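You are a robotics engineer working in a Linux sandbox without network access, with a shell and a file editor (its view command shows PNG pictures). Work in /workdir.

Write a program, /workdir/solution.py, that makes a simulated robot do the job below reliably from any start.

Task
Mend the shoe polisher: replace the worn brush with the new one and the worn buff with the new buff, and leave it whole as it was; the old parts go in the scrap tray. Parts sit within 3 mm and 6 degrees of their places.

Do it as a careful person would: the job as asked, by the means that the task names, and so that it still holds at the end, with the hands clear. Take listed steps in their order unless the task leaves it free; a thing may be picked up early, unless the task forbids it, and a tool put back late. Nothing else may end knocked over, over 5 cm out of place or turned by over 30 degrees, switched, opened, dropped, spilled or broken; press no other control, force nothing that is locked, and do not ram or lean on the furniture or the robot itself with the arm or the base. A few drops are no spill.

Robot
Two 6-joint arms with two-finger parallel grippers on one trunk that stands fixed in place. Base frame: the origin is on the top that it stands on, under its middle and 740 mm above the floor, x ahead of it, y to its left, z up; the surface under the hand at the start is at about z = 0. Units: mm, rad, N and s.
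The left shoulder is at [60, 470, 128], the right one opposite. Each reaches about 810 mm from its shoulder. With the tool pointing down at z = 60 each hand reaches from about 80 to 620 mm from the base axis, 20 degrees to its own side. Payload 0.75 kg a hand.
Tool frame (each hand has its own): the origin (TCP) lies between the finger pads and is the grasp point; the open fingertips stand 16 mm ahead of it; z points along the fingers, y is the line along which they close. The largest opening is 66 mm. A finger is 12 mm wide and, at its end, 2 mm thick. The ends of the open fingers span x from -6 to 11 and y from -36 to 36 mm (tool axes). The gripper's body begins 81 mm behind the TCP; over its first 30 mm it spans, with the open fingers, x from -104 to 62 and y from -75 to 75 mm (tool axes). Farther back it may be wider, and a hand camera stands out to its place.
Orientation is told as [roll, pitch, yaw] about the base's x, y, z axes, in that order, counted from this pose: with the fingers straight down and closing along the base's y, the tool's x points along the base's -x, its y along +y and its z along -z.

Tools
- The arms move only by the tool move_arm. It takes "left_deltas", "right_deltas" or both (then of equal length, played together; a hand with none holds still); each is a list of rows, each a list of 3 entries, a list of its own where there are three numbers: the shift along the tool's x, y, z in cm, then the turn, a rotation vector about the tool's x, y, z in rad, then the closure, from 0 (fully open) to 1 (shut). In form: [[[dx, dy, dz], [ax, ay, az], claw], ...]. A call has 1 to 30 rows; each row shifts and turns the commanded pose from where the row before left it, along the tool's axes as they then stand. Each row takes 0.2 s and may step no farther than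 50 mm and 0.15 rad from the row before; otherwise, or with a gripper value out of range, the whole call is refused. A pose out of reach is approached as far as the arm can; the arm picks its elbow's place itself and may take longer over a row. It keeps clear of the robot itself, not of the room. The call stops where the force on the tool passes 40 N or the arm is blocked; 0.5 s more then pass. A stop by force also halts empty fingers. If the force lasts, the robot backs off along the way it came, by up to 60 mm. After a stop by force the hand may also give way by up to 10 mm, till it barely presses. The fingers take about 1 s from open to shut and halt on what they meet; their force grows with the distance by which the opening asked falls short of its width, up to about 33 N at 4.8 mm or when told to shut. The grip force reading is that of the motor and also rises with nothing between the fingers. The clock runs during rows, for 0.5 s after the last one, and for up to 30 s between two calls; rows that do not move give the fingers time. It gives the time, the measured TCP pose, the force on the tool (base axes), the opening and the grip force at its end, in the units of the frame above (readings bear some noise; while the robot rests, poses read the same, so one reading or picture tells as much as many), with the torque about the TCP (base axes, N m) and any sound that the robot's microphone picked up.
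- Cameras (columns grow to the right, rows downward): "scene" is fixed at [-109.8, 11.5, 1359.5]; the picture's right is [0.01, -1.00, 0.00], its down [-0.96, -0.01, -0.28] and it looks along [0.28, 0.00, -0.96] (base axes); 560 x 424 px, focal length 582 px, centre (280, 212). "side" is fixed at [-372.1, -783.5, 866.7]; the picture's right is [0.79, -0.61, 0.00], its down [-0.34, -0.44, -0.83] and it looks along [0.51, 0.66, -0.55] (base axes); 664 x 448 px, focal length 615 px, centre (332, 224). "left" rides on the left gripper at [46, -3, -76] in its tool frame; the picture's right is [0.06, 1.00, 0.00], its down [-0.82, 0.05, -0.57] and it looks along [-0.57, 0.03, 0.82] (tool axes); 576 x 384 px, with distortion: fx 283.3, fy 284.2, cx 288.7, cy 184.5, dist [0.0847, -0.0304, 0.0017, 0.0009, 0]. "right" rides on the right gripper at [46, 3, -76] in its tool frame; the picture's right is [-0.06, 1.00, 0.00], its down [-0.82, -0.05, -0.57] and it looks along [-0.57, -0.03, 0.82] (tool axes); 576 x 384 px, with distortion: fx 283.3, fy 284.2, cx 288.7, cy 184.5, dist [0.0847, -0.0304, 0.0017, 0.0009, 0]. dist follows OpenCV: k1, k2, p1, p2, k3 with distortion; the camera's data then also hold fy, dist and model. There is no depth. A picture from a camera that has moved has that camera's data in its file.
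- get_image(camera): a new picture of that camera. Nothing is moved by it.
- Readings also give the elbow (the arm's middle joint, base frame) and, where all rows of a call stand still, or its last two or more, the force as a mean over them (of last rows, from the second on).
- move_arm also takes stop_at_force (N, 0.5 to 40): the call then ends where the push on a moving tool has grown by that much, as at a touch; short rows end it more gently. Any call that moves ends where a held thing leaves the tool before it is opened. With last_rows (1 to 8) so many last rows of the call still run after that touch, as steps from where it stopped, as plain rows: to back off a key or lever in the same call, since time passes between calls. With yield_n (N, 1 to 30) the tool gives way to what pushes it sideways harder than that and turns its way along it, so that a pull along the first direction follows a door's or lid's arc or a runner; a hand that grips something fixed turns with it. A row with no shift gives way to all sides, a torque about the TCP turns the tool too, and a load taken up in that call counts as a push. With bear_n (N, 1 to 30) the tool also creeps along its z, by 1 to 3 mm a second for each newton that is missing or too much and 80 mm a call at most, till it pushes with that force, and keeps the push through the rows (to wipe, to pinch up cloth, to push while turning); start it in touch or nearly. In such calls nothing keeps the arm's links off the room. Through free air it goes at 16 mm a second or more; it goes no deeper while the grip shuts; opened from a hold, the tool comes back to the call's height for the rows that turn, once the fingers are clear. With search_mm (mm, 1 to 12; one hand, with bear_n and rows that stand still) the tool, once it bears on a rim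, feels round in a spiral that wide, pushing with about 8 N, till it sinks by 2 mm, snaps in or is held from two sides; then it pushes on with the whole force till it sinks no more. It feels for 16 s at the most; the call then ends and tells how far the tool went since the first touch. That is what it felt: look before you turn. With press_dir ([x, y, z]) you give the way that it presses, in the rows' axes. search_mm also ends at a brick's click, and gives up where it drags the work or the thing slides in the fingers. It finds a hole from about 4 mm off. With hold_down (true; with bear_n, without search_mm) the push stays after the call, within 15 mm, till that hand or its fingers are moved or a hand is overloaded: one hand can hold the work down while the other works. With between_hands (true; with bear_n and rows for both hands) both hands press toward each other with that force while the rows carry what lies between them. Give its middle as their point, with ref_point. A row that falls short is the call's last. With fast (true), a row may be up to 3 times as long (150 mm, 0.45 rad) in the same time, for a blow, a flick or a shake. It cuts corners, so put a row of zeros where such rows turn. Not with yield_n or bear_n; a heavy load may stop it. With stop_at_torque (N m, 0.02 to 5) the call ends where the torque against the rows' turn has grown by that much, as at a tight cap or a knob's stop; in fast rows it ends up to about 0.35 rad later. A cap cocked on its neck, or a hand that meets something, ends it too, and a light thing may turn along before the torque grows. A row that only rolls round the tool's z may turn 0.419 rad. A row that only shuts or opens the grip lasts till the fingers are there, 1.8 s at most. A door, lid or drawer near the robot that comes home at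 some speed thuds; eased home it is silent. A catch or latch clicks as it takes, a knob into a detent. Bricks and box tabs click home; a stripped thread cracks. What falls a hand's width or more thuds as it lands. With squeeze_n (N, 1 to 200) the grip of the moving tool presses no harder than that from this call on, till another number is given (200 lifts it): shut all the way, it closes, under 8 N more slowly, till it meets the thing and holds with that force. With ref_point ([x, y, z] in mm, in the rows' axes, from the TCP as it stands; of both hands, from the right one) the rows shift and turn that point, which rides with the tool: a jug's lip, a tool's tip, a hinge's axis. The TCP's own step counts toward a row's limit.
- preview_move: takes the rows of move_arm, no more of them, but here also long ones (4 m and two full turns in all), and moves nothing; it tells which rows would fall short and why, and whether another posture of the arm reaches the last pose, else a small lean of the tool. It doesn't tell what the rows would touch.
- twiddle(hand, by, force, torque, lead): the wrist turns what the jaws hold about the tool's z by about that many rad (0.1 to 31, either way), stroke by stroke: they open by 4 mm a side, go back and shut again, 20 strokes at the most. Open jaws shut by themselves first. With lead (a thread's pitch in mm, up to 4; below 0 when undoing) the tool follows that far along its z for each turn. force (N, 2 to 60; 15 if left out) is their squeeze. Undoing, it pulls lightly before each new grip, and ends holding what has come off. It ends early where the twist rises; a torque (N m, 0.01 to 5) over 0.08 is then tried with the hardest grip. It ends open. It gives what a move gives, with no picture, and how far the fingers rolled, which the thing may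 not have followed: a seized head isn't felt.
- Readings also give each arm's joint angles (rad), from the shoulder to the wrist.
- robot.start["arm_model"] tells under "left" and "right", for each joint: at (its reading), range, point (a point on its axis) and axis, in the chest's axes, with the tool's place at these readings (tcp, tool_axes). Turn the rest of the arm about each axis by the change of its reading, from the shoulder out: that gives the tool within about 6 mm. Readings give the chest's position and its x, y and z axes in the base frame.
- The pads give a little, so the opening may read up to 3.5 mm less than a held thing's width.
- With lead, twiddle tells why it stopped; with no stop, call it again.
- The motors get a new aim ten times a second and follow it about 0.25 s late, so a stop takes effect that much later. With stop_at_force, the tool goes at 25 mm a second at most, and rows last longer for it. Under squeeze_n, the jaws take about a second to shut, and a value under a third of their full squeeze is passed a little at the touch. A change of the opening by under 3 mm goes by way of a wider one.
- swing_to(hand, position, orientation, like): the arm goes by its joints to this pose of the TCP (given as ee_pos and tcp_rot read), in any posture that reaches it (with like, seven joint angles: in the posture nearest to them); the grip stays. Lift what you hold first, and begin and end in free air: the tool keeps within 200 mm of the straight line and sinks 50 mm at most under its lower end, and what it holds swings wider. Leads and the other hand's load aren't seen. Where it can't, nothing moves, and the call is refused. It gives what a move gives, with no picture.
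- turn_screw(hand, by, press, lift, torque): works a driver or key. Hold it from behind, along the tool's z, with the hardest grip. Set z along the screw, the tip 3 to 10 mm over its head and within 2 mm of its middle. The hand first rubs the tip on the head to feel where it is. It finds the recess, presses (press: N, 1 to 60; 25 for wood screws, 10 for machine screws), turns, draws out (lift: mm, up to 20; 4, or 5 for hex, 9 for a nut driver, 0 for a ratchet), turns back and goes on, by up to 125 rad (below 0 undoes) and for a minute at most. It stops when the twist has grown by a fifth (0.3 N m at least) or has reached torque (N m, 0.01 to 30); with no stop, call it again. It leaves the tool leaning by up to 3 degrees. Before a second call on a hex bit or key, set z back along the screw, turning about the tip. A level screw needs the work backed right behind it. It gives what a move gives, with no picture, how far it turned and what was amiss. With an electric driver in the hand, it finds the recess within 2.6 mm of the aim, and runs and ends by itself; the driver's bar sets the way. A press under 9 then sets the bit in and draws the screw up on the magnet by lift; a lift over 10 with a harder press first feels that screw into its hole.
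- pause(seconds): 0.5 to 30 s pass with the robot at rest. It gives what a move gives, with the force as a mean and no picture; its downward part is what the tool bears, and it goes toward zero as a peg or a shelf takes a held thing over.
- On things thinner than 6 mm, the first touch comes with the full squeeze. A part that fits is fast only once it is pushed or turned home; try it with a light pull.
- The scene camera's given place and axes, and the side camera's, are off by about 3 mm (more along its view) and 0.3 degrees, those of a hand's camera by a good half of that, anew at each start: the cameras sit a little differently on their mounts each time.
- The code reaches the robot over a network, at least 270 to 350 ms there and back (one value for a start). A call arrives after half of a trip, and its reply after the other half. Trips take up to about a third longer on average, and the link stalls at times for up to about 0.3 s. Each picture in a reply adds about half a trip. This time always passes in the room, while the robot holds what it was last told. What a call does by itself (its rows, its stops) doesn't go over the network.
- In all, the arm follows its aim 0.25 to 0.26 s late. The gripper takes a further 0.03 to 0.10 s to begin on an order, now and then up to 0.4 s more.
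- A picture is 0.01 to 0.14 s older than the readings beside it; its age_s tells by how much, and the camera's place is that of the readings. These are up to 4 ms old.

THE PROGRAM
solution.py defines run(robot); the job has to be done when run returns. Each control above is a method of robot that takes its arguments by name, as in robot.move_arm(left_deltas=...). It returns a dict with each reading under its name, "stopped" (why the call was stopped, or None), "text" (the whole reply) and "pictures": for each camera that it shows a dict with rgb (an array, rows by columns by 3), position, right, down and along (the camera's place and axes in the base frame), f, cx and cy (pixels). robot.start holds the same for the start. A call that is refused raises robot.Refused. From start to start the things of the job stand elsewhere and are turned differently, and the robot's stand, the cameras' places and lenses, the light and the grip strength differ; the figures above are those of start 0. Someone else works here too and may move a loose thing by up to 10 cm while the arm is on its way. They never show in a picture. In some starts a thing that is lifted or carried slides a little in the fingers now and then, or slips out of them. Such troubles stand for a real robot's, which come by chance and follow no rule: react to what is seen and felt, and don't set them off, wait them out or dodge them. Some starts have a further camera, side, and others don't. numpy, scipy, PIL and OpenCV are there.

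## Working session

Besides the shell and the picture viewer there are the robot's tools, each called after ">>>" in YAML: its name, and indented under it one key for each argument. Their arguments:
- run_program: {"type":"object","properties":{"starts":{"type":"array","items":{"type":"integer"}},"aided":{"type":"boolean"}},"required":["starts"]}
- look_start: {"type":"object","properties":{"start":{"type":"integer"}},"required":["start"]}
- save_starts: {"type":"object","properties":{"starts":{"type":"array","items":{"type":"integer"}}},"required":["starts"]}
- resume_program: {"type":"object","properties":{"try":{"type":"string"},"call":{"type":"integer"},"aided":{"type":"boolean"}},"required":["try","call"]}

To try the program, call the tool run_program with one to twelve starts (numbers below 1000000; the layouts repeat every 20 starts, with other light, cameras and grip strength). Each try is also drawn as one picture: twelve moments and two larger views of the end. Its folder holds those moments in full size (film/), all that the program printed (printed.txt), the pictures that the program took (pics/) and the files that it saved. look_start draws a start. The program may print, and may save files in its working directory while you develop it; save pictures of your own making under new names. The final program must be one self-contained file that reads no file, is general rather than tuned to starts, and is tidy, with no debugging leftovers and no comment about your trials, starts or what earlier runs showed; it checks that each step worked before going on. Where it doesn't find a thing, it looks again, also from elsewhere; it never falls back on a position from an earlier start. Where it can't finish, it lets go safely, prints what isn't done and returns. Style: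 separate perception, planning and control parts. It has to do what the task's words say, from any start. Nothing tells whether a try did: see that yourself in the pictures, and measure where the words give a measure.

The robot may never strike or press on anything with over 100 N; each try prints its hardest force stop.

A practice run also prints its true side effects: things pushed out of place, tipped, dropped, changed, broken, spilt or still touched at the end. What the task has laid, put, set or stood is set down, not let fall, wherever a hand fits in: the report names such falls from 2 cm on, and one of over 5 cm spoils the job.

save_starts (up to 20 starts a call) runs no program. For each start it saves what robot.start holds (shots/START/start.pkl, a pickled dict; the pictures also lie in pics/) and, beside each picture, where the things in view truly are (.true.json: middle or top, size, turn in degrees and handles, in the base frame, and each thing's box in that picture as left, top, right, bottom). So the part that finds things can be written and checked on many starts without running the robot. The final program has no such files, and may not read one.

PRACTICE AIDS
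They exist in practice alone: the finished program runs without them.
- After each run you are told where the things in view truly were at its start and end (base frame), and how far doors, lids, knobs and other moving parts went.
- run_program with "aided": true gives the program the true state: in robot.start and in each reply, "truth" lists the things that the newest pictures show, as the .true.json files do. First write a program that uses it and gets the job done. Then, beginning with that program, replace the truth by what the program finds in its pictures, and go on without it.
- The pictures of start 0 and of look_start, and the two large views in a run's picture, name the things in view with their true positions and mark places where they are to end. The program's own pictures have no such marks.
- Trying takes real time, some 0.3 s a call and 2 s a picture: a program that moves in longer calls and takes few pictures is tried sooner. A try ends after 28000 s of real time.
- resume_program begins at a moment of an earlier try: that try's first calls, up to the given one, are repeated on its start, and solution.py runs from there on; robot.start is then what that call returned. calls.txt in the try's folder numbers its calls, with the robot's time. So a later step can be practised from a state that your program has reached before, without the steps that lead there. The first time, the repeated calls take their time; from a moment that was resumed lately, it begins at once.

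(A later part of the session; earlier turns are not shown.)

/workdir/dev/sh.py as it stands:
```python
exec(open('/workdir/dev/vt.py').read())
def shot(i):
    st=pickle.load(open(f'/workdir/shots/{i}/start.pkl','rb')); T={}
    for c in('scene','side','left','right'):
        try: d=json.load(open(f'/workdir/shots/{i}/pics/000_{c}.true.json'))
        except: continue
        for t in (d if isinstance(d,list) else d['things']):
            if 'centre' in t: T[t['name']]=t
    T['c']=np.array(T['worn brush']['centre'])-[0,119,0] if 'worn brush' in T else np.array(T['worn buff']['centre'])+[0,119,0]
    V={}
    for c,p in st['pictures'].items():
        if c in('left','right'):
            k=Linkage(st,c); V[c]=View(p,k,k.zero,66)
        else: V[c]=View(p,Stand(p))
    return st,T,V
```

```bash
cd /workdir && cat src/i_control.py && cat src/g_things.py
```

```text
# =============================================================================
# Control
# =============================================================================
PLAY = np.array([5.4, 8.7, 8.1, 2.5, 2.0, 4.8]) * 1e-3
"""How far friction leaves each moving joint behind its aim."""


class Arm:
    """Moves one arm by its joint angles, making up for their play and for the sag of the tool."""

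    def __init__(self, robot, side):
        self.robot, self.side = robot, side
        self.linkage = Linkage(robot.start, side)
        self.closure, self.held, self.hold = 0.0, None, None
        self.aim, self.sag = tool_reading(robot.start, side), np.zeros(6)
        self._read(robot.start)

    @property
    def pose(self):
        return self.linkage.true_tool(self.joints)

    def _read(self, reply):
        self.reading = tool_reading(reply, self.side)
        angles = np.array(reply[self.side + "_joint angles"])[self.linkage.moving]
        self.joints = self.linkage.solve(self.reading, angles)
        self.opening = reply[self.side + "_grip_width"]
        self.force = np.array(reply[self.side + "_contact_force"])
        self.heard = str(reply.get("heard") or "")

    def _send(self, aims, closure=None, **options):
        """Command these tool poses in turn, then the closure; tell whether the call ran to its end."""
        rows, passed = [], [self.aim]
        for aim in aims:
            span = passed[-1].step_to(aim)
            count = int(max(np.linalg.norm(span[:3]) / 45, np.linalg.norm(span[3:]) / 0.135)) + 1
            for _ in range(count):
                shift, spin = span.reshape(2, 3) @ passed[-1].R / count
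                rows.append([(shift / 10).tolist(), spin.tolist(), self.closure])
                passed.append(passed[-1].nudged(span / count))
        if closure is not None:
            self.closure = closure
            rows.append([[0, 0, 0], [0, 0, 0], closure])
        self.aim, stopped = passed[-1], None
        while rows and not stopped:
            reply = self.robot.move_arm(**{self.side + "_deltas": rows[:30]}, **options)
            rows, stopped = rows[30:], reply["stopped"]
            self._read(reply)
        if stopped:
            self.aim = nearest_on(passed, self.reading.p) if "row's line" in stopped else self.reading
        self._follow_load()
        return not stopped

    def _follow_load(self):
        part = self.held
        if part is not None:
            part.pose = self.pose * self.hold
            if self.opening < 0.5 * part.kind.width:
                self.held, part.lost, part.dropped = None, True, True
                raise Mishap(f"the {part.name} slipped out of the fingers")

    def follow(self, path, free=True, **options):
        """Go through these joint angles; free says that nothing is touched on the way."""
        aims, way, passed = [], np.zeros(6), self.joints
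        for joints, coming in zip(path, [*path[1:], path[-1]]):
            moves = np.abs(coming - passed) > 0.001
            way, passed = np.where(moves, np.sign(coming - passed), way), np.where(moves, joints, passed)
            aims.append(self.linkage.unfold(joints + PLAY * way)[0].nudged(self.sag))
        gain = 0.95 if np.abs(path - self.joints).max() > 0.2 else 0.6
        if not self._send(aims, **options) or (free and np.linalg.norm(self.force) > 16):
            return False
        if free:
            self.sag += gain * self.reading.step_to(self.linkage.unfold(path[-1])[0])
            self.sag[:3] /= max(1, np.linalg.norm(self.sag[:3]) / 15)
            if np.linalg.norm(self.sag[3:]) > 0.04:  # too much for a sag: the robot has changed the aim
                self.aim, self.sag = self.aim.nudged(-self.sag), np.zeros(6)
        return True

    def grip(self, opening):
        """Stop pressing on whatever is touched, then move the fingers."""
        self._send([self.reading.nudged(self.sag)], float(np.clip(1 - opening / 66, 0, 1)))

    def feel_in(self, direction):
        """Press this way, feel round for a hole and push into it; tell whether one was found."""
        start = self.reading
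        self._send([self.aim], bear_n=10, search_mm=3, press_dir=(direction @ self.pose.R).tolist())
        self.aim = self.reading
        return (self.reading.p - start.p) @ direction > 8

    def look(self):
        picture = self.robot.get_image(camera=self.side)["pictures"][self.side]
        return View(picture, self.linkage, self.joints, self.opening)


class Hand:
    """An arm with its planner: the moves from which the job is made."""

    def __init__(self, room, arm, other):
        self.arm, self.plan, self.gape = arm, Planner(room, arm, other), 66.0

    def miss(self, goal):
        return self.arm.pose.apart(goal)

    def travel(self, goal):
        """Go to a pose in free air, round whatever stands between."""
        if goal is None:
            raise Mishap("no pose was found that the arm can take")
        if self.miss(goal) < 4:
            return
        path = self.plan.route(goal)
        if not (self.arm.follow(path) and self.miss(goal) < 40 and self.settle(goal, 8)):
            reached = np.abs(path - self.arm.joints).max(1).argmin()
            self.arm.follow(path[max(reached - 4, 0):reached + 1][::-1], free=False)
            raise Mishap("the arm was held up on its way")

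    def view_from(self, pose):
        """A picture from this tool pose, or None if the arm cannot get there."""
        try:
            self.travel(pose)
        except Mishap:
            return None
        return self.arm.look()

    def line(self, goal, step=20.0, limit=None, free=True):
        """Go straight; with a limit, stop where the push grows by that many newtons."""
        path = self.plan.line(self.arm.pose, self.arm.joints, goal, step)[1:]
        return len(path) == 0 or self.arm.follow(path, free, **({"stop_at_force": limit} if limit else {}))

    def settle(self, goal, tolerance):
        """Correct the pose a few times; tell whether it is then within the tolerance."""
        for _ in range(3):
            if self.miss(goal) > tolerance:
                self.line(goal)
        return self.miss(goal) <= tolerance

    def approach(self, goal, limit):
        """Go straight and exactly to a pose close to something; tell whether the way was free."""
        if not (self.line(goal.towards(self.arm.pose, 0.2), 5, limit) and self.line(goal, 4, limit)):
            return False
        return self.settle(goal, 1.0) or self.miss(goal) < 4

    def press(self, direction, force):
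        """Press this way, step by step, until something snaps in or bears that force."""
        start = self.arm.pose
        for depth in np.arange(4, 20, 2):
            self.line(start.moved(direction * depth), free=False)
            if "snap" in self.arm.heard or -self.arm.force @ direction > force:
                return

    def enter_bore(self, tool):
        """Dip at places round this pose until the fingertip sinks into the bore, which it only just fits."""
        for aside in (0, -1, 1, -2, 2, -0.5, 0.5):
            aim = tool.moved(tool.R[:, 0] * aside)
            self.settle(aim.along(-10), 0.7)
            self.line(aim.along(2), 2, limit=8, free=False)
            if tool.local(self.arm.pose.p)[2] > -0.8:
                return True
        return False

    def close_on(self, part, tool):
        """From its standoff, put the fingers round a part and shut them."""
        arm, standoff, by_bore = self.arm, self.arm.pose, lies_flat(part)
        self.gape = opening_for(part)
        if self.enter_bore(tool) if by_bore else self.approach(tool, 15):
            arm.grip(0)
            if -4 < arm.opening - (WHEEL.radius - 2 if by_bore else part.kind.width) < 2:
                arm.held, arm.hold = part, arm.pose.inverse() * regular(part.pose, arm.pose)
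                arm.hold.p[1] *= by_bore
                return
            arm.grip(self.gape)
        self.line(standoff, free=False)
        raise Mishap(f"the fingers did not get hold of the {part.name}")

    def slide_out(self, part, tool, shift):
        """From its standoff, nip a part, slide it along the ground and let it go."""
        arm, gape = self.arm, opening_to_nip(part)
        arm.grip(gape)
        self.settle(tool.along(-STANDOFF), 3)
        if self.approach(tool, 15):
            arm.grip(0)
            start = arm.pose
            if arm.opening > 8:
                self.line(start.moved(shift + UP), 5, limit=15, free=False)
                part.pose = part.pose.moved((arm.pose.p - start.p) * [1, 1, 0])
            arm.grip(gape)
        self.withdraw()

    def take_from(self, other):
        """Take a wheel out of the other hand, by its faces."""
        part = other.arm.held
        self.travel(self.plan.rest())
        self.arm.grip(66)
        other.travel(other.plan.offering())
        tool = self.plan.takeover(part)
        self.travel(tool and tool.along(-STANDOFF))
        self.close_on(part, tool)
        other.let_go()
        other.withdraw()

    def let_go(self, opening=None):
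        self.arm.held = None
        self.arm.grip(opening or self.gape)

    def withdraw(self):
        self.line(self.arm.pose.along(-STANDOFF))

    def set_down(self, tool, floor):
        """Bring the tool to about this pose, and lower it until the ground, at this height, bears the part."""
        arm, start = self.arm, self.arm.pose

        def gap(pose):
            held = pose * arm.hold
            return held.p[2] - arm.held.kind.depth_below(held) - floor

        tool = tool.moved(-UP * gap(tool))
        self.line(tool.moved(UP * 10), 5, limit=8)
        self.line(tool.moved(-UP), 2, limit=8, free=False)
        if gap(arm.pose) > 8:
            self.line(start, free=False)
            raise Mishap(f"something lies under the {arm.held.name}")


# =============================================================================
# Perception: the things of the job
# =============================================================================
AXIS_HEIGHT = 95.0
SHOULDER, PIN_TIP = 152.6, 166.3
"""Places on the shaft are told as distances from the polisher's middle."""
CRADLED_HEIGHT, HUB_RADIUS = 62.5, 22.0
TRAY_HALF = np.array([15.0, 67.5, 145.0])
TRAY_FLOOR = 4.0


class Kind:
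    """A kind of part; its z axis points outward on the shaft, and seat is the place of its middle."""

    def __init__(self, radius, half, seat, width, body):
        self.radius, self.half, self.seat, self.width, self.body = radius, half, seat, width, body
        self.skin = np.vstack([circle(radius, 0)] + [drum_corners(r, -half, half) for r in np.arange(radius, 0, -16)])

    def short_of(self, place):
        """How far the part is from its seat when its inner face is at this place on the shaft."""
        return place + self.half - self.seat

    def depth_below(self, pose):
        """How far the part reaches below its middle at this pose."""
        rise = abs(pose.axis[2])
        return self.half * rise + self.radius * np.sqrt(max(1 - rise ** 2, 0))


def mirrored(corners):
    return [(-z, radius) for z, radius in corners[::-1]] + corners


CAP = Kind(14.0, 12.0, 164.3, 28.0, Turned(
    [(-12, 0), (-12, 13.9), (10.7, 13.9), (12, 12.7), (12, 0)], red=True))
SPACER = Kind(21.0, 7.0, 144.8, 42.0, Turned(
    mirrored([(7, 21), (7, 0)]), rings=mirrored([(7, 21), (7, 7.7)])))
WHEEL = Kind(54.0, 18.0, 119.0, 35.0, Turned(
    mirrored([(18, 53), (18, 0)]), rings=mirrored([(18, HUB_RADIUS), (18, 7.5)]), fuzzy=[(-19, 19)]))
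MOTOR = [(52, 49.9), (66, 43.5), (75, 29.4), (75, 12), (95, 12), (95, 24), (100.7, 24)]
BARE_POLISHER = Turned(
    mirrored(MOTOR + [(100.7, 5.9), (SHOULDER, 5.9), (SHOULDER, 3.9), (PIN_TIP, 3.9), (PIN_TIP, 0)]),
    rings=mirrored([(50.3, 50.2)]))
WHOLE_POLISHER = Turned(
    mirrored(MOTOR + [(100.7, 54), (137, 54), (137, 21), (152, 21), (152, 13.9), (174.7, 13.9),
                      (176, 12.7), (176, 0)]),
    rings=mirrored([(50.3, 50.2)]), fuzzy=[(-138, -100), (100, 138)])


class Part:
    """A loose part and where it was last seen or left."""

    def __init__(self, name, kind, pose, figure=None):
        self.name, self.kind, self.pose, self.figure = name, kind, pose, figure
        self.cradle, self.lost, self.dropped = None, False, False


class End:
    """One end of the shaft with its parts; the frame's z points outward from the polisher's middle."""

    def __init__(self, name, pose, new):
        self.name, self.pose, self.new = name, pose, new
        self.worn = Part("worn " + name, WHEEL, pose.along(WHEEL.seat))
        self.spacer = Part(name + " spacer", SPACER, pose.along(SPACER.seat))
        self.cap = Part(name + " cap", CAP, pose.along(CAP.seat))

    def place_of(self, pose):
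        return self.pose.local(pose.p)[2]

    def carries(self, part):
        """Whether the part is on the shaft."""
        x, y, place = self.pose.local(part.pose.p)
        return np.hypot(x, y) < 6 and 0 < place - part.kind.half < PIN_TIP


def find_polisher(views, guess):
    """The polisher's exact pose, its z axis pointing to the robot's left."""
    fit = locate(views, WHOLE_POLISHER, [guess.moved(UP * dz) for dz in (-3, 0, 3)], 20,
                 [4, 8, 8, 0.03, 0.01, 0.01], UP)
    axis = fit.pose.axis * np.sign(fit.pose.axis[1])
    return Fit(Pose(fit.pose.p, frame(axis)), fit.score, fit.length)


def rim_lightness(views, wheel):
    """How light the top of a wheel's rim looks beside the table; bristles are lighter than a worn buff."""
    angles = np.linspace(-0.6, 0.6, 15)
    rim = wheel.apply([[52 * np.cos(a), 52 * np.sin(a), z] for a in angles for z in range(-10, 11, 4)])
    shares = []
    for view in views:
        shown = view.shows(rim)
        if shown.mean() > 0.7 and view.coloured("table").sum() > 2000:
            light = view.sample(view.tones, view.project(rim[shown])[None])[0, :, 0]
            shares.append(np.percentile(light, 85) / np.median(view.tones[..., 0][view.coloured("table")]))
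    return float(np.median(shares)) if shares else 0.0


def find_on_shaft(views, end, part, screens):
    """A part that sits somewhere on the shaft."""
    places = np.arange(part.kind.seat - 2, PIN_TIP + part.kind.half, 3.0)
    guesses = [end.pose.along(place) for place in places]
    fits = [refine(views, part.kind.body, guess, guess, [0.7, 0.7, 4, 0.02, 0.02, 0.01], screens)
            for guess in guesses]
    return max(fits, key=lambda fit: fit.score)


def find_in_hand(view, kind, expected, screens=()):
    """A held part, which may have slid along the finger pads or tipped between them.

    The y axis of the expected pose of a cap or spacer is the line along which the fingers close.
    """
    if kind is WHEEL:
        return locate([view], kind.body, [expected], 25, [15, 15, 0.5, 0.02, 0.02, 0.01],
                      expected.axis, screens, expected)
    guesses = [expected.moved(view.pose.axis * depth) for depth in (0, -4, 4, -8, 8)]
    slid = locate([view], kind.body, guesses, 10, [3, 0.8, 3, 0.02, 0.02, 0.01], None, screens, expected)
    guesses = [guess.spun([0, tip, 0]) for guess in guesses for tip in (-0.17, 0.17, -0.35, 0.35)]
    tipped = locate([view], kind.body, guesses, 10, [6, 0.8, 6, 0.02, 0.2, 0.01], None, screens, expected)
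    return tipped if tipped.score > slid.score + 0.05 else slid


def resting_poses(kind, point, floor):
    """The ways in which a part can rest with its middle over the point."""
    place = np.array([point[0], point[1], floor])
    standing = Pose(place + UP * kind.half, np.eye(3))
    yaws = np.arange(8) * np.pi / 8
    return [standing] + [Pose(place + UP * kind.radius, frame(heading(yaw))) for yaw in yaws]


def on_face(pose):
    """Whether a part at this pose rests on a face, and not on its rim."""
    return abs(pose.axis[2]) > 0.7


def lies_flat(part):
    """Whether the part is a wheel on its face, which can only be taken by its bore and its rim."""
    return part.kind is WHEEL and on_face(part.pose)


def settled(kind, pose):
    """The pose in which a part that was let go on the table comes to rest."""
    axis = UP * np.sign(pose.axis[2]) if on_face(pose) else level(pose.axis)
    ground = Pose(pose.p * [1, 1, 0], frame(axis))
    return ground.moved(UP * kind.depth_below(ground))


def resting_slack(pose):
    """How a resting part may move without leaving its support."""
    return [8, 8, 0.8, 0.02, 0.02, 0.01] if on_face(pose) else [0.8, 8, 8, 0.3, 0.02, 0.01]


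def facing(view, pose):
    """The cosine between a part's axis and the direction from it to the camera."""
    return float(unit(view.pose.p - pose.p) @ pose.axis)


def closed_end_out(view, cap):
    """A cap's pose with its axis pointing to the closed end; the open end shows a dark bore."""
    near = cap if facing(view, cap) > 0 else cap.flipped()
    circles = near.apply([circle(1.5, CAP.half), circle(9, CAP.half)])
    if facing(view, near) < 0.25 or not view.shows(circles[0]).all():
        return cap
    middle, ring = np.median(view.sample(view.tones, view.project(circles))[..., 0], axis=1)
    return near.flipped() if middle < 0.65 * ring else near


def find_resting(views, kind, guesses, reach, screens):
    """A part that rests within reach of one of the guesses."""
    best = Fit(guesses[0], 0.0, 0.0)
    for standing in (True, False):
        alike = [guess for guess in guesses if on_face(guess) == standing]
        if alike:
            fit = locate(views, kind.body, alike, reach, resting_slack(alike[0]), UP, screens)
            best = max(best, fit, key=lambda entry: entry.score)
    if kind is CAP:
        best.pose = closed_end_out(views[-1], best.pose)
    return best


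def find_strays(view, kind, floor, screens):
    """The fits of a cap or spacer anywhere in the picture, the best first; floor gives the height of the ground."""
    edges = cv2.blur(view.edge_maps().max(0), (9, 9)) * (view.covered == 0)
    starts = []
    for v, u in itertools.product(range(24, view.height, 48), range(24, view.width, 48)):
        place = view.at_height([[u, v]], kind.half)[0]
        size = view.pixel_size(place)
        if on_bench(place) and size < 1.6 and edges[v - 24:v + 24, u - 24:u + 24].max() > 0.2:
            starts += sweep(view, kind.body, resting_poses(kind, place, floor(place)), 30 * size, UP, screens, 2)
    fits = [refine([view], kind.body, start, start, resting_slack(start), screens) for start in starts]
    return sorted(fits, key=lambda fit: -fit.score)


def ovals(image):
    """The outlines of the image's even patches that have the shape of an ellipse."""
    shapes = []
    for patch in cv2.MSER_create(3, 100, 15000).detectRegions(cv2.GaussianBlur(image, (0, 0), 1).astype(np.uint8))[0]:
        hull = cv2.convexHull(patch)[:, 0]
        if len(hull) < 10:
            continue
        (middle, sizes, _), area = cv2.fitEllipse(hull), cv2.contourArea(hull)
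        shape = np.array([*middle, *sizes])
        if abs(area / (np.pi / 4 * sizes[0] * sizes[1] + 1) - 1) < 0.06 and len(patch) > 0.75 * area:
            if all(np.abs(shape - other).max() > 3 for other in shapes):
                shapes.append(shape)
                yield hull


def find_wheels(views, screens):
    """The fits of wheels at any tilt, the best first; the last view must show their wooden hubs."""
    view, fits = views[-1], []
    red, _, blue = cv2.split(view.rgb * (view.covered == 0)[..., None])
    for outline in itertools.chain(ovals(np.maximum(red - 0.7 * blue, 0)), ovals(blue)):
        for hub in disc_poses(view, outline, HUB_RADIUS):
            start = hub.along(-WHEEL.half)
            if on_bench(start.p) and -25 < start.p[2] - WHEEL.depth_below(start) < 70:
                fits.append(refine(views, WHEEL.body, start, start, [15, 15, 15, 0.15, 0.15, 0.01], screens))
    return sorted(fits, key=lambda fit: -fit.score)


def figure_of(view, wheel):
    """The figure of the new wheel whose colour this wheel has, or None if it is a worn one."""
    face = wheel.apply(np.vstack([circle(radius, WHEEL.half, 24) for radius in (30, 37, 44)]))
    pixels = view.project(face[view.shows(face)]).round().astype(int)
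    for colour, figure in WHEEL_FIGURES.items():
        if view.coloured(colour)[pixels[:, 1], pixels[:, 0]].sum() > 0.4 * len(pixels):
            return figure
    return None
```

```bash
cd /workdir && cat src/a_head.py && cat dev/s6.py dev/plant.py dev/tail.py
```

```text
"""Mend the shoe polisher: change its brush and its buff for the new ones.

Each end of the shaft carries a wheel, a spacer and a snap-on cap.  The hand on
that side takes the three off, lays the worn wheel in the scrap tray and puts the
new wheel, the spacer and the cap back on.  The arms' readings are off by an
amount that changes with the posture, so each grasp and each insertion is aimed
with the hand's own camera.

Parts of this file: geometry, perception, planning, control, the job.
Units: mm, rad, N, in the robot's base frame.
"""
import itertools

import cv2
import numpy as np
from scipy import sparse
from scipy.sparse.csgraph import connected_components
from scipy.spatial import cKDTree
from scipy.spatial.transform import Rotation


class Mishap(Exception):
    """A step did not work; it may be tried again."""


class Failure(Exception):
    """The job cannot be finished."""


# =============================================================================
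# Geometry
# =============================================================================
UP = np.array([0.0, 0.0, 1.0])
AHEAD = np.array([1.0, 0.0, 0.0])
TOOL_DOWN = np.diag([-1.0, 1.0, -1.0])


def unit(v):
    v = np.asarray(v, float)
    return v / np.linalg.norm(v)


def level(v):
    """The horizontal direction of a vector."""
    return unit([v[0], v[1], 0.0])


def turn(vector):
    """The rotation matrix of a rotation vector."""
    return cv2.Rodrigues(np.asarray(vector, float))[0]


def turn_of(matrix):
    """The rotation vector of a rotation matrix."""
    return cv2.Rodrigues(matrix)[0][:, 0]


def turn_between(a, b):
    """The smallest rotation that takes direction a to direction b."""
    normal = np.cross(a, b)
    sine = np.linalg.norm(normal)
    return turn(normal / max(sine, 1e-9) * np.arctan2(sine, a @ b))


def angle_between(a, b):
    return float(np.arctan2(np.linalg.norm(np.cross(a, b)), a @ b))


def frame(z, x=None):
    """Axes (as columns) with the given z, and with x as near as can be to the given x."""
    z = unit(z)
    if x is None:
        x = UP if abs(z[2]) < 0.9 else AHEAD
    x = unit(x - z * (x @ z))
    return np.column_stack([x, np.cross(z, x), z])


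def heading(yaw):
    return np.array([np.cos(yaw), np.sin(yaw), 0.0])


def on_bench(point):
    """Whether a point lies in the part of the bench that the arms can work on."""
    return -60 < point[0] < 680 and abs(point[1]) < 580


def grid(reach, step):
    """Horizontal shifts that cover a disc, the shortest first."""
    line = np.arange(-np.floor(reach / step), reach / step + 1e-6) * step
    shifts = np.array([[x, y, 0.0] for x in line for y in line if np.hypot(x, y) <= reach + step / 2])
    return shifts[np.argsort(np.linalg.norm(shifts, axis=1), kind="stable")]


def circle(radius, z, count=16):
    return np.array([heading(angle) * radius + UP * z for angle in np.arange(count) * 2 * np.pi / count])


def nearest_axes(columns):
    """Exact axes from rounded ones."""
    return Rotation.from_matrix(np.array(columns, float).T).as_matrix()


def cross_matrices(vectors):
    return np.cross(np.eye(3), vectors[:, None])


class Pose:
    """A place p and axes R."""

    def __init__(self, p, R):
        self.p, self.R = np.array(p, float), np.array(R, float)

    @property
    def axis(self):
        return self.R[:, 2]

    def __mul__(self, other):
        return Pose(self.p + self.R @ other.p, self.R @ other.R)

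    def inverse(self):
        return Pose(-self.R.T @ self.p, self.R.T)

    def apply(self, points):
        return np.asarray(points) @ self.R.T + self.p

    def local(self, points):
        return (np.asarray(points) - self.p) @ self.R

    def moved(self, shift):
        return Pose(self.p + shift, self.R)

    def along(self, distance):
        return self.moved(self.axis * distance)

    def spun(self, vector):
        """This pose turned about its own axes."""
        return Pose(self.p, self.R @ turn(vector))

    def flipped(self):
        return self.spun([np.pi, 0, 0])

    def nudged(self, step):
        """This pose shifted by step[:3] and turned about its place by step[3:]."""
        return Pose(self.p + step[:3], turn(step[3:]) @ self.R)

    def step_to(self, other):
        return np.concatenate([other.p - self.p, turn_of(other.R @ self.R.T)])

    def apart(self, other):
        """How far a hand-sized thing moves between the two poses."""
        span = self.step_to(other)
        return max(np.linalg.norm(span[:3]), 60 * np.linalg.norm(span[3:]))

    def towards(self, other, share):
        return self.nudged(self.step_to(other) * share)


def nearest_on(poses, point):
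    """The pose on the line through these poses that comes nearest to the point."""
    line = [a.towards(b, share) for a, b in zip(poses, poses[1:]) for share in np.linspace(0, 1, 11)]
    return min(line, key=lambda pose: np.linalg.norm(pose.p - point))


def tool_reading(reply, side):
    angles = reply[side + "_tcp_rot"]
    return Pose(reply[side + "_ee_pos"], Rotation.from_euler("xyz", angles).as_matrix() @ TOOL_DOWN)


def camera_reading(picture):
    return Pose(picture["position"], nearest_axes([picture[name] for name in ("right", "down", "along")]))


class Linkage:
    """An arm's joints and camera, with the errors of its readings.

    errors: shift and turn of the arm's foot, offsets of the six joints, shift and turn of
    the camera on its mount.  Joint angles are always those that the motors read.
    """

    spread = np.array([5.0] * 3 + [0.008] * 3 + [0.012] * 3 + [0.06] * 3 + [1.8] * 3 + [0.003] * 3)

    def __init__(self, start, side):
        model = start["arm_model"][side]
        chest = Pose(start["chest position"], nearest_axes(start["chest axes"]))
        self.moving = [i for i, (low, high) in enumerate(model["range"]) if high > low]
        self.zero = np.array(model["at"])[self.moving]
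        self.limits = np.array(model["range"])[self.moving]
        self.points = chest.apply(np.array(model["point"])[self.moving])
        self.axes = np.array([chest.R @ unit(model["axis"][i]) for i in self.moving])
        self.tool = chest * Pose(model["tcp"], nearest_axes(model["tool_axes"]))
        self.mount = tool_reading(start, side).inverse() * camera_reading(start["pictures"][side])
        self.shoulder = self.points[1]
        self.errors = np.zeros(18)

    def unfold(self, joints):
        """The tool's pose as it is read, and the joints' places and axes."""
        R, shift = np.eye(3), np.zeros(3)
        points, axes = np.empty((6, 3)), np.empty((6, 3))
        for i, angle in enumerate(joints - self.zero):
            points[i], axes[i] = R @ self.points[i] + shift, R @ self.axes[i]
            R = R @ turn(self.axes[i] * angle)
            shift = points[i] - R @ self.points[i]
        return Pose(shift, R) * self.tool, points, axes

    def solve(self, reading, joints):
        """The joint angles, next to the given ones, at which the tool reads so."""
        scale = np.array([1, 1, 1, 200, 200, 200.0])
        for _ in range(40):
            tool, points, axes = self.unfold(joints)
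            miss = tool.step_to(reading) * scale
            if miss @ miss < 1e-4:
                break
            rates = np.hstack([np.cross(axes, tool.p - points), axes]) * scale
            step = np.linalg.solve(rates @ rates.T + np.eye(6), rates @ miss)
            joints = joints + step / max(1.0, np.abs(step).max() / 0.3)
        return joints

    def _foot(self, errors):
        R = turn(errors[3:6])
        return Pose(errors[:3] + self.shoulder - R @ self.shoulder, R)

    def true_tool(self, joints, errors=None):
        errors = self.errors if errors is None else errors
        return self._foot(errors) * self.unfold(joints + errors[6:12])[0]

    def true_camera(self, joints, errors):
        return self.true_tool(joints, errors) * self.mount.nudged(errors[12:])

    def joints_for(self, pose, joints):
        """The joint angles, next to the given ones, that put the tool truly at this pose."""
        offsets = self.errors[6:12]
        return self.solve(self._foot(self.errors).inverse() * pose, joints + offsets) - offsets


class Stand:
    """A fixed camera, with the errors of its given place."""

    spread = np.array([3.5] * 3 + [0.005] * 3)

    def __init__(self, picture):
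        self.given = camera_reading(picture)
        self.errors = np.zeros(6)

    def true_camera(self, joints, errors):
        return self.given.nudged(errors)




def plant(job, rep, part, x, s, lying):
    hand, arm, plan, end, kind = rep.hand, rep.arm, rep.plan, rep.end, part.kind
    target = end.pose.along(s).p * [1, 1, 0] + AHEAD * x
    def at(p): return Pose(p + UP * kind.half, np.eye(3)) if lying is None else Pose(p + UP * kind.radius, frame(heading(np.radians(lying))))
    old = part.pose; part.pose = at(target); got = plan.sliding(part); part.pose = old
    if got is None: say('no way to plant'); return False
    nip, shift = got
    for _ in range(5):
        try: rep.fetch(part); break
        except Mishap as m: say('plant fetch', m); plan.shun()
    options = []; slant = angle_between(-UP, arm.hold.axis)
    for more in (0, 30, 60, 90):
        spot = target + shift + unit(shift) * more
        tips = [min(lean - slant, 0) for _, lean in PARKING_LEANS] if lying is None else [-np.pi / 2]
        yaws = np.arange(24) * np.pi / 12 if lying is None else np.radians([lying, lying + 180])
        for tip, yaw in itertools.product(tips, yaws):
            pose = Pose(spot, turn(UP * yaw) @ turn([0, tip, 0])); tool = pose.moved(UP * kind.depth_below(pose)) * arm.hold.inverse()
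            options.append((5 * more, [tool, tool.along(-STANDOFF).moved(UP * 10), tool.moved(UP * 25)], tool))
    tool = plan.choose(options, opening_for(part), [part], arm.hold.apply(kind.skin))
    if tool is None: say('no way to set down'); job.put_down(hand); return False
    hand.travel(tool.moved(UP * 25)); job.check_hold(arm, arm); hand.set_down(tool, 0.0); hand.let_go()
    part.pose = settled(kind, part.pose); hand.line(arm.pose.along(-STANDOFF).moved(UP * 10)); rep.locate(part)
    arm.grip(66); hand.travel(nip.moved((part.pose.p - target) * [1, 1, 0]).along(-STANDOFF)); rep.locate(part)
    back = (target - part.pose.p) * [1, 1, 0]
    hand.slide_out(part, nip.moved(-back), back)
    job.rest(hand)
    for t in job.robot.get_image(camera='scene').get('truth') or []:
        if 'centre' in t and part.name.split()[-1] in t['name'] and t['centre'][2] < 50: say('   truth', t['name'], (np.array(t['centre']) - end.pose.p).round(), 'yaw', t['yaw'], 'tilt', t.get('tilt'))
    part.pose = end.pose.along(215).moved(UP * 20 - AHEAD * 50); part.lost = part.dropped = True; plan.shunned = []
    return True
def scenario(robot):
    job = Job(robot); job.take_stock()
    n = int(round(abs(sum(robot.start['left_ee_pos']) + sum(robot.start['right_ee_pos'])) * 10))
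    e, targets = FAULT_LIST[n]; end = job.ends[e]; rep = Repair(job, end)
    for step, part in ((rep.make_way, end.new), (rep.park, end.cap), (rep.park, end.spacer), (rep.make_way, end.new), (rep.scrap, end.worn), (rep.mount, end.new)): rep.persist(step, part)
    for name, x, s, lying in targets:
        part = getattr(end, name)
        if name == 'cap' and not end.carries(end.spacer): rep.persist(rep.mount, end.spacer)
        say('PLANT', name, x, s, lying)
        try:
            if not plant(job, rep, part, x, s, lying): print('NOT PLANTED', name, x, s, lying); continue
        except Mishap as m: print('PLANT MISHAP', m); continue
        say('PLANTED')
        try: rep.persist(rep.mount, part); print('OK', name, x, s, lying)
        except Failure as m: print('FAILED', name, x, s, lying, m); break
    job.stand_clear()
_trace(Hand, 'slide_out', after=lambda r, s, part, tool, shift: say('    slid #%d' % (len(LOG) - 1), _f(tool), 'x_up %.1f' % tool.R[2, 0], shift.round(), '->', _f(part.pose)))
_run = scenario
# fault.py "{start: (end, part, step, mm)}" : dev build that drops a part once
import sys,pickle,os
D={}
for k,v in eval(sys.argv[1]).items():
    s=pickle.load(open(f'/workdir/shots/{k}/start.pkl','rb')); D[int(round(abs(sum(s['left_ee_pos'])+sum(s['right_ee_pos']))*10))]=v
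assert len(D)==len(eval(sys.argv[1]))
open('/tmp/scen.py','w').write('\nFAULT_LIST = %r\n'%D+open('/workdir/dev/s6.py').read()); os.system('bash /workdir/dev/build.sh dev /tmp/scen.py')


# ---------------- dev only ----------------
import functools, pickle, time as _time, traceback
np.set_printoptions(precision=1, suppress=True, linewidth=200)
LOG = []; FITS = []; _out = open('trace.txt', 'w')
def say(*a): print(*a, file=_out, flush=True)
class Rec:
    def __init__(s, robot): s.robot = robot; s.start = robot.start; s.Refused = robot.Refused; LOG.append(('start', {}, dict(robot.start)))
    def __getattr__(s, n):
        def f(**kw):
            r = getattr(s.robot, n)(**kw); LOG.append((n, kw, dict(r)))
            if n == 'move_arm':
                side = 'left' if 'left_deltas' in kw else 'right'
                extra = [l for l in r['text'].split('\n') if l and not l.startswith(('left', 'right', 'time', 'chest', 'stops so far'))]
                if r['stopped'] or extra or 'stop_at_force' in kw:
                    say('      #%d' % (len(LOG) - 1), side[0], 'lim', kw.get('stop_at_force'), 'F', r[side + '_contact_force'], 'w', r[side + '_grip_width'], [l.replace('the force on the tool changed by as much as was asked', 'FORCE').split('; the commanded')[0] for l in extra] or '')
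            return r
        return f
def _f(x):
    if isinstance(x, Pose): return 'P%s a%s' % (x.p.round(1), (x.axis * 100).round())
    if isinstance(x, Fit): return 'fit %.2f L%d %s' % (x.score, x.length, _f(x.pose))
    if isinstance(x, Part): return x.name
    if isinstance(x, tuple): return ' '.join(map(_f, x))
    return str(x)
def _trace(owner, name, before=False, after=None):
    g = owner if isinstance(owner, dict) else None
    old = g[name] if g else getattr(owner, name)
    @functools.wraps(old)
    def new(*a, **k):
        if before: say('#%d' % (len(LOG) - 1), name, *[x.name for x in a if isinstance(x, Part)])
        r = old(*a, **k)
        if after: after(r, *a, **k)
        return r
    if g: g[name] = new
    else: setattr(owner, name, new)
_look = Arm.look
def _look2(self):
    v = _look(self); v.call = len(LOG) - 1; v.truth = LOG[-1][2].get('truth'); return v
Arm.look = _look2
_lf = Job.look_from
def _lf2(self, name):
    v = _lf(self, name); v.call = len(LOG) - 1; v.truth = LOG[-1][2].get('truth'); return v
Job.look_from = _lf2
def _note(name, views, body, fit, screens=(), ref=None):
    v = views[-1]
    say('   ', name, '#%d' % v.call, _f(fit), '' if ref is None else 'd%s %.1fdeg' % (ref.local(fit.pose.p).round(1), np.degrees(angle_between(ref.axis, fit.pose.axis))))
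    FITS.append((name, v.call, fit.score, Outline(v, body, fit.pose, screens).pixels, v.project(fit.pose.p)))
for _n in ('make_way', 'park', 'scrap', 'mount', 'seek'): _trace(Repair, _n, True)
_G = globals()
_trace(_G, 'find_on_shaft', after=lambda r, views, end, part, screens: _note('shaft', views, part.kind.body, r, screens, end.pose.along(part.kind.seat)))
_trace(_G, 'find_in_hand', after=lambda r, view, kind, expected, screens=(): _note('hand', [view], kind.body, r, screens, expected))
_trace(_G, 'find_resting', after=lambda r, views, kind, guesses, reach, screens: _note('rest', views, kind.body, r, screens, guesses[0]))
_trace(_G, 'find_polisher', after=lambda r, views, guess: _note('polisher', views, WHOLE_POLISHER, r, (), guess))
_trace(_G, 'rim_lightness', after=lambda r, *a: say('    rim', round(r, 2)))
_trace(Figure, 'match', after=lambda r, s, views, guess, reach, swing: (reach < 30 or np.linalg.norm(r.pose.p - guess.p) > 6) and say('    figure', s.pieces[0][0], '#%d' % views[-1].call, _f(r), (r.pose.p - guess.p).round(1)))
_trace(Survey, 'adjust', after=lambda r, s: say('    survey', len(s.points), [int(x) for x in s.support.values()], *[(c.errors * np.where(c.spread < 0.1, 1e3, 1)).round() for c in s.support]))
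_trace(Hand, 'close_on', after=lambda r, s, part, tool: say('    closed #%d' % (len(LOG) - 1), part.name, 'w', s.arm.opening, 'miss', tool.local(s.arm.pose.p).round(1), 'q', s.arm.joints.round(1)))
_trace(Hand, 'set_down', after=lambda r, s, tool, floor: say('    set_down', _f(s.arm.held.pose), 'gap %.1f' % (s.arm.held.pose.p[2] - s.arm.held.kind.depth_below(s.arm.held.pose) - floor), 'q', s.arm.joints.round(1)))
_trace(_G, 'find_strays', after=lambda r, view, *a: say('    strays #%d' % view.call, *[_f(f) for f in r[:3]]))
_trace(Repair, 'confirm', after=lambda r, s, part, guess, v: say('    confirm', r, _f(guess)))
_trace(_G, 'find_wheels', after=lambda r, views, *a: say('    strays(w) #%d' % views[-1].call, *[_f(f) for f in r[:4]]))
_trace(Repair, 'push_home', after=lambda r, s, part, seat: say('    pushed', r, seat.local(part.pose.p).round(1), 'sag', (s.arm.sag * [1,1,1,1e3,1e3,1e3]).round(1)))
_trace(Planner, 'way_making', after=lambda r, s, end: say('    way', r))
_run = run
_print = print
def print(*a, **k):
    _print(*a, **k)
    if 'file' not in k: _print('!! #%d' % (len(LOG) - 1), *a, file=_out, flush=True)
def run(robot):
    t = _time.time()
    try: _run(Rec(robot))
    except Exception: print(traceback.format_exc())
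    finally:
        say('real', round(_time.time() - t)); pickle.dump(LOG, open('log.pkl', 'wb')); pickle.dump(FITS, open('fits.pkl', 'wb'))
```

```bash
cd /workdir; ls runs | tail -8; cat dev/mock.py | head -120; cat dev/mockall.sh
```

```text
036_start871262
036_start905114
036_start984694
037_start290119
038_start13
038_start19
038_start2
038_start6
# kinematic mock: planning on all layouts with perfect perception
exec(open('/workdir/dev/sh.py').read())
class Mock:
    Refused=type('Refused',(Exception,),{})
    def __init__(s,st):
        s.start=st; s.k={n:Linkage(st,n) for n in('left','right')}; s.q={n:s.k[n].zero.copy() for n in s.k}; s.w={n:66. for n in s.k}
        s.cmd={n:s.k[n].unfold(s.q[n])[0] for n in s.k}; s.job=None; s.rows=0; s.calls=0; s.path=[]
    def move_arm(s,left_deltas=None,right_deltas=None,**kw):
        n='left' if left_deltas else 'right'; s.calls+=1
        for d,a,c in left_deltas or right_deltas:
            p=s.cmd[n]; s.cmd[n]=Pose(p.p+p.R@np.array(d)*10,p.R@turn(a)); s.q[n]=s.k[n].solve(s.cmd[n],s.q[n]); s.rows+=1
            s.path.append((n,s.q[n].copy()))
        w=66*(1-c)
        if c==1:
            part=min(s.job.room.parts,key=lambda t:np.linalg.norm(t.pose.p-s.cmd[n].p)-(0 if t is not s.job.hands[n=='right'].arm.held else 999)-(43 if t.kind is WHEEL else 0)+(99 if t.kind is WHEEL and abs(t.pose.local(s.cmd[n].p)[2])>10 else 0)); w=part.kind.width-1
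        s.w[n]=w; r={'stopped':None,'heard':'snap','left_contact_force':[0,0,0],'right_contact_force':[0,0,0]}
        for m in s.k:
            t=s.k[m].unfold(s.q[m])[0]; q=np.zeros(7); q[s.k[m].moving]=s.q[m]
            r.update({m+'_ee_pos':t.p,m+'_tcp_rot':Rotation.from_matrix(t.R@TOOL_DOWN).as_euler('xyz'),m+'_joint angles':q,m+'_grip_width':s.w[m]})
        return r
Arm.look=lambda s:None
Job.keep_up=lambda s:None
Job.look_from=lambda s,n:s.overview
Repair.sight=lambda s,part,view:part.pose
Job.check_hold=lambda s,*a:True
Repair.watch_hold=lambda s:True
PLAY=PLAY*0
def setup(i,edit=None):
    st,T,V=shot(i); r=Mock(st); job=Job(r); r.job=job; room=job.room

    job.overview=V['scene']
    room.polisher=Pose(T['c'],frame([0,1,0]))
    tr=T.get('scrap tray',{'centre':T['c']*[1,1,0]+[170,0,15],'yaw':-90}); room.tray=Pose(tr['centre'],frame(heading(np.radians(tr['yaw']))))
    new={n:Part('new '+n,WHEEL,None,WHEEL_FIGURES[c]) for n,c in(('brush','brown'),('buff','yellow'))}
    for p in new.values(): place_in_cradle(p,Pose(T[p.name]['centre'],frame(heading(np.radians(T[p.name]['yaw']+90)))))
    if edit: edit(room,new)
    job.set_up_ends(['brush','buff'],new)
    c=T['c']; room.note_clutter(np.array([[c[0]+253+0.54*z,c[1]+y,z] for z in range(20,266,20) for y in range(-190,191,20)]))
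    for h in job.hands: job.rest(h)
    job.is_bare=lambda pts: bool(np.all(pts[:,1]<c[1]+470) and np.all(pts[:,0]<c[0]+240))
    return job,r
notes=[]
_sd=Hand.set_down
def sd(s,tool,floor):
    e=s.arm.pose.p-tool.p
    notes.append(("SLANT " if np.hypot(*e[:2])>20 else "")+"%s@%d,%d a%s q%s"%(s.arm.held.name.split()[-1][:3],tool.p[0],tool.p[1],(tool.axis[:2]*10).round().astype(int),s.arm.joints[3:].round(1))); return _sd(s,tool,floor)
Hand.set_down=sd
if __name__=='__main__':
  for i in (map(int,sys.argv[1:]) if sys.argv[1:] else range(20)):
    t=time.time(); job,r=setup(i); notes.clear(); print('layout',i,job.room.polisher.p[:2],[e.new.pose.p[:2].round() for e in job.ends],'survey',[len(h.plan.survey_poses(e.pose)) for h,e in zip(job.hands,job.ends)])
    try:
        for e in job.ends: Repair(job,e).do()
    except (Failure,Mishap) as e: print('  FAILED',e)
    print('  ',r.calls,'calls',r.rows,'rows %.0fs'%(time.time()-t),' | '.join(notes),flush=True)
cd /workdir; export OMP_NUM_THREADS=1 OPENBLAS_NUM_THREADS=1
(timeout 560 python3 dev/mock.py 0 1 2 3 4 5 6 7 8 9 > v/m1.txt 2>&1 &  timeout 560 python3 dev/mock.py 10 11 12 13 14 15 16 17 18 19 > v/m2.txt 2>&1; wait); cat v/m1.txt v/m2.txt | uniq -c | cut -c7- | sed 's/array//g'
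```

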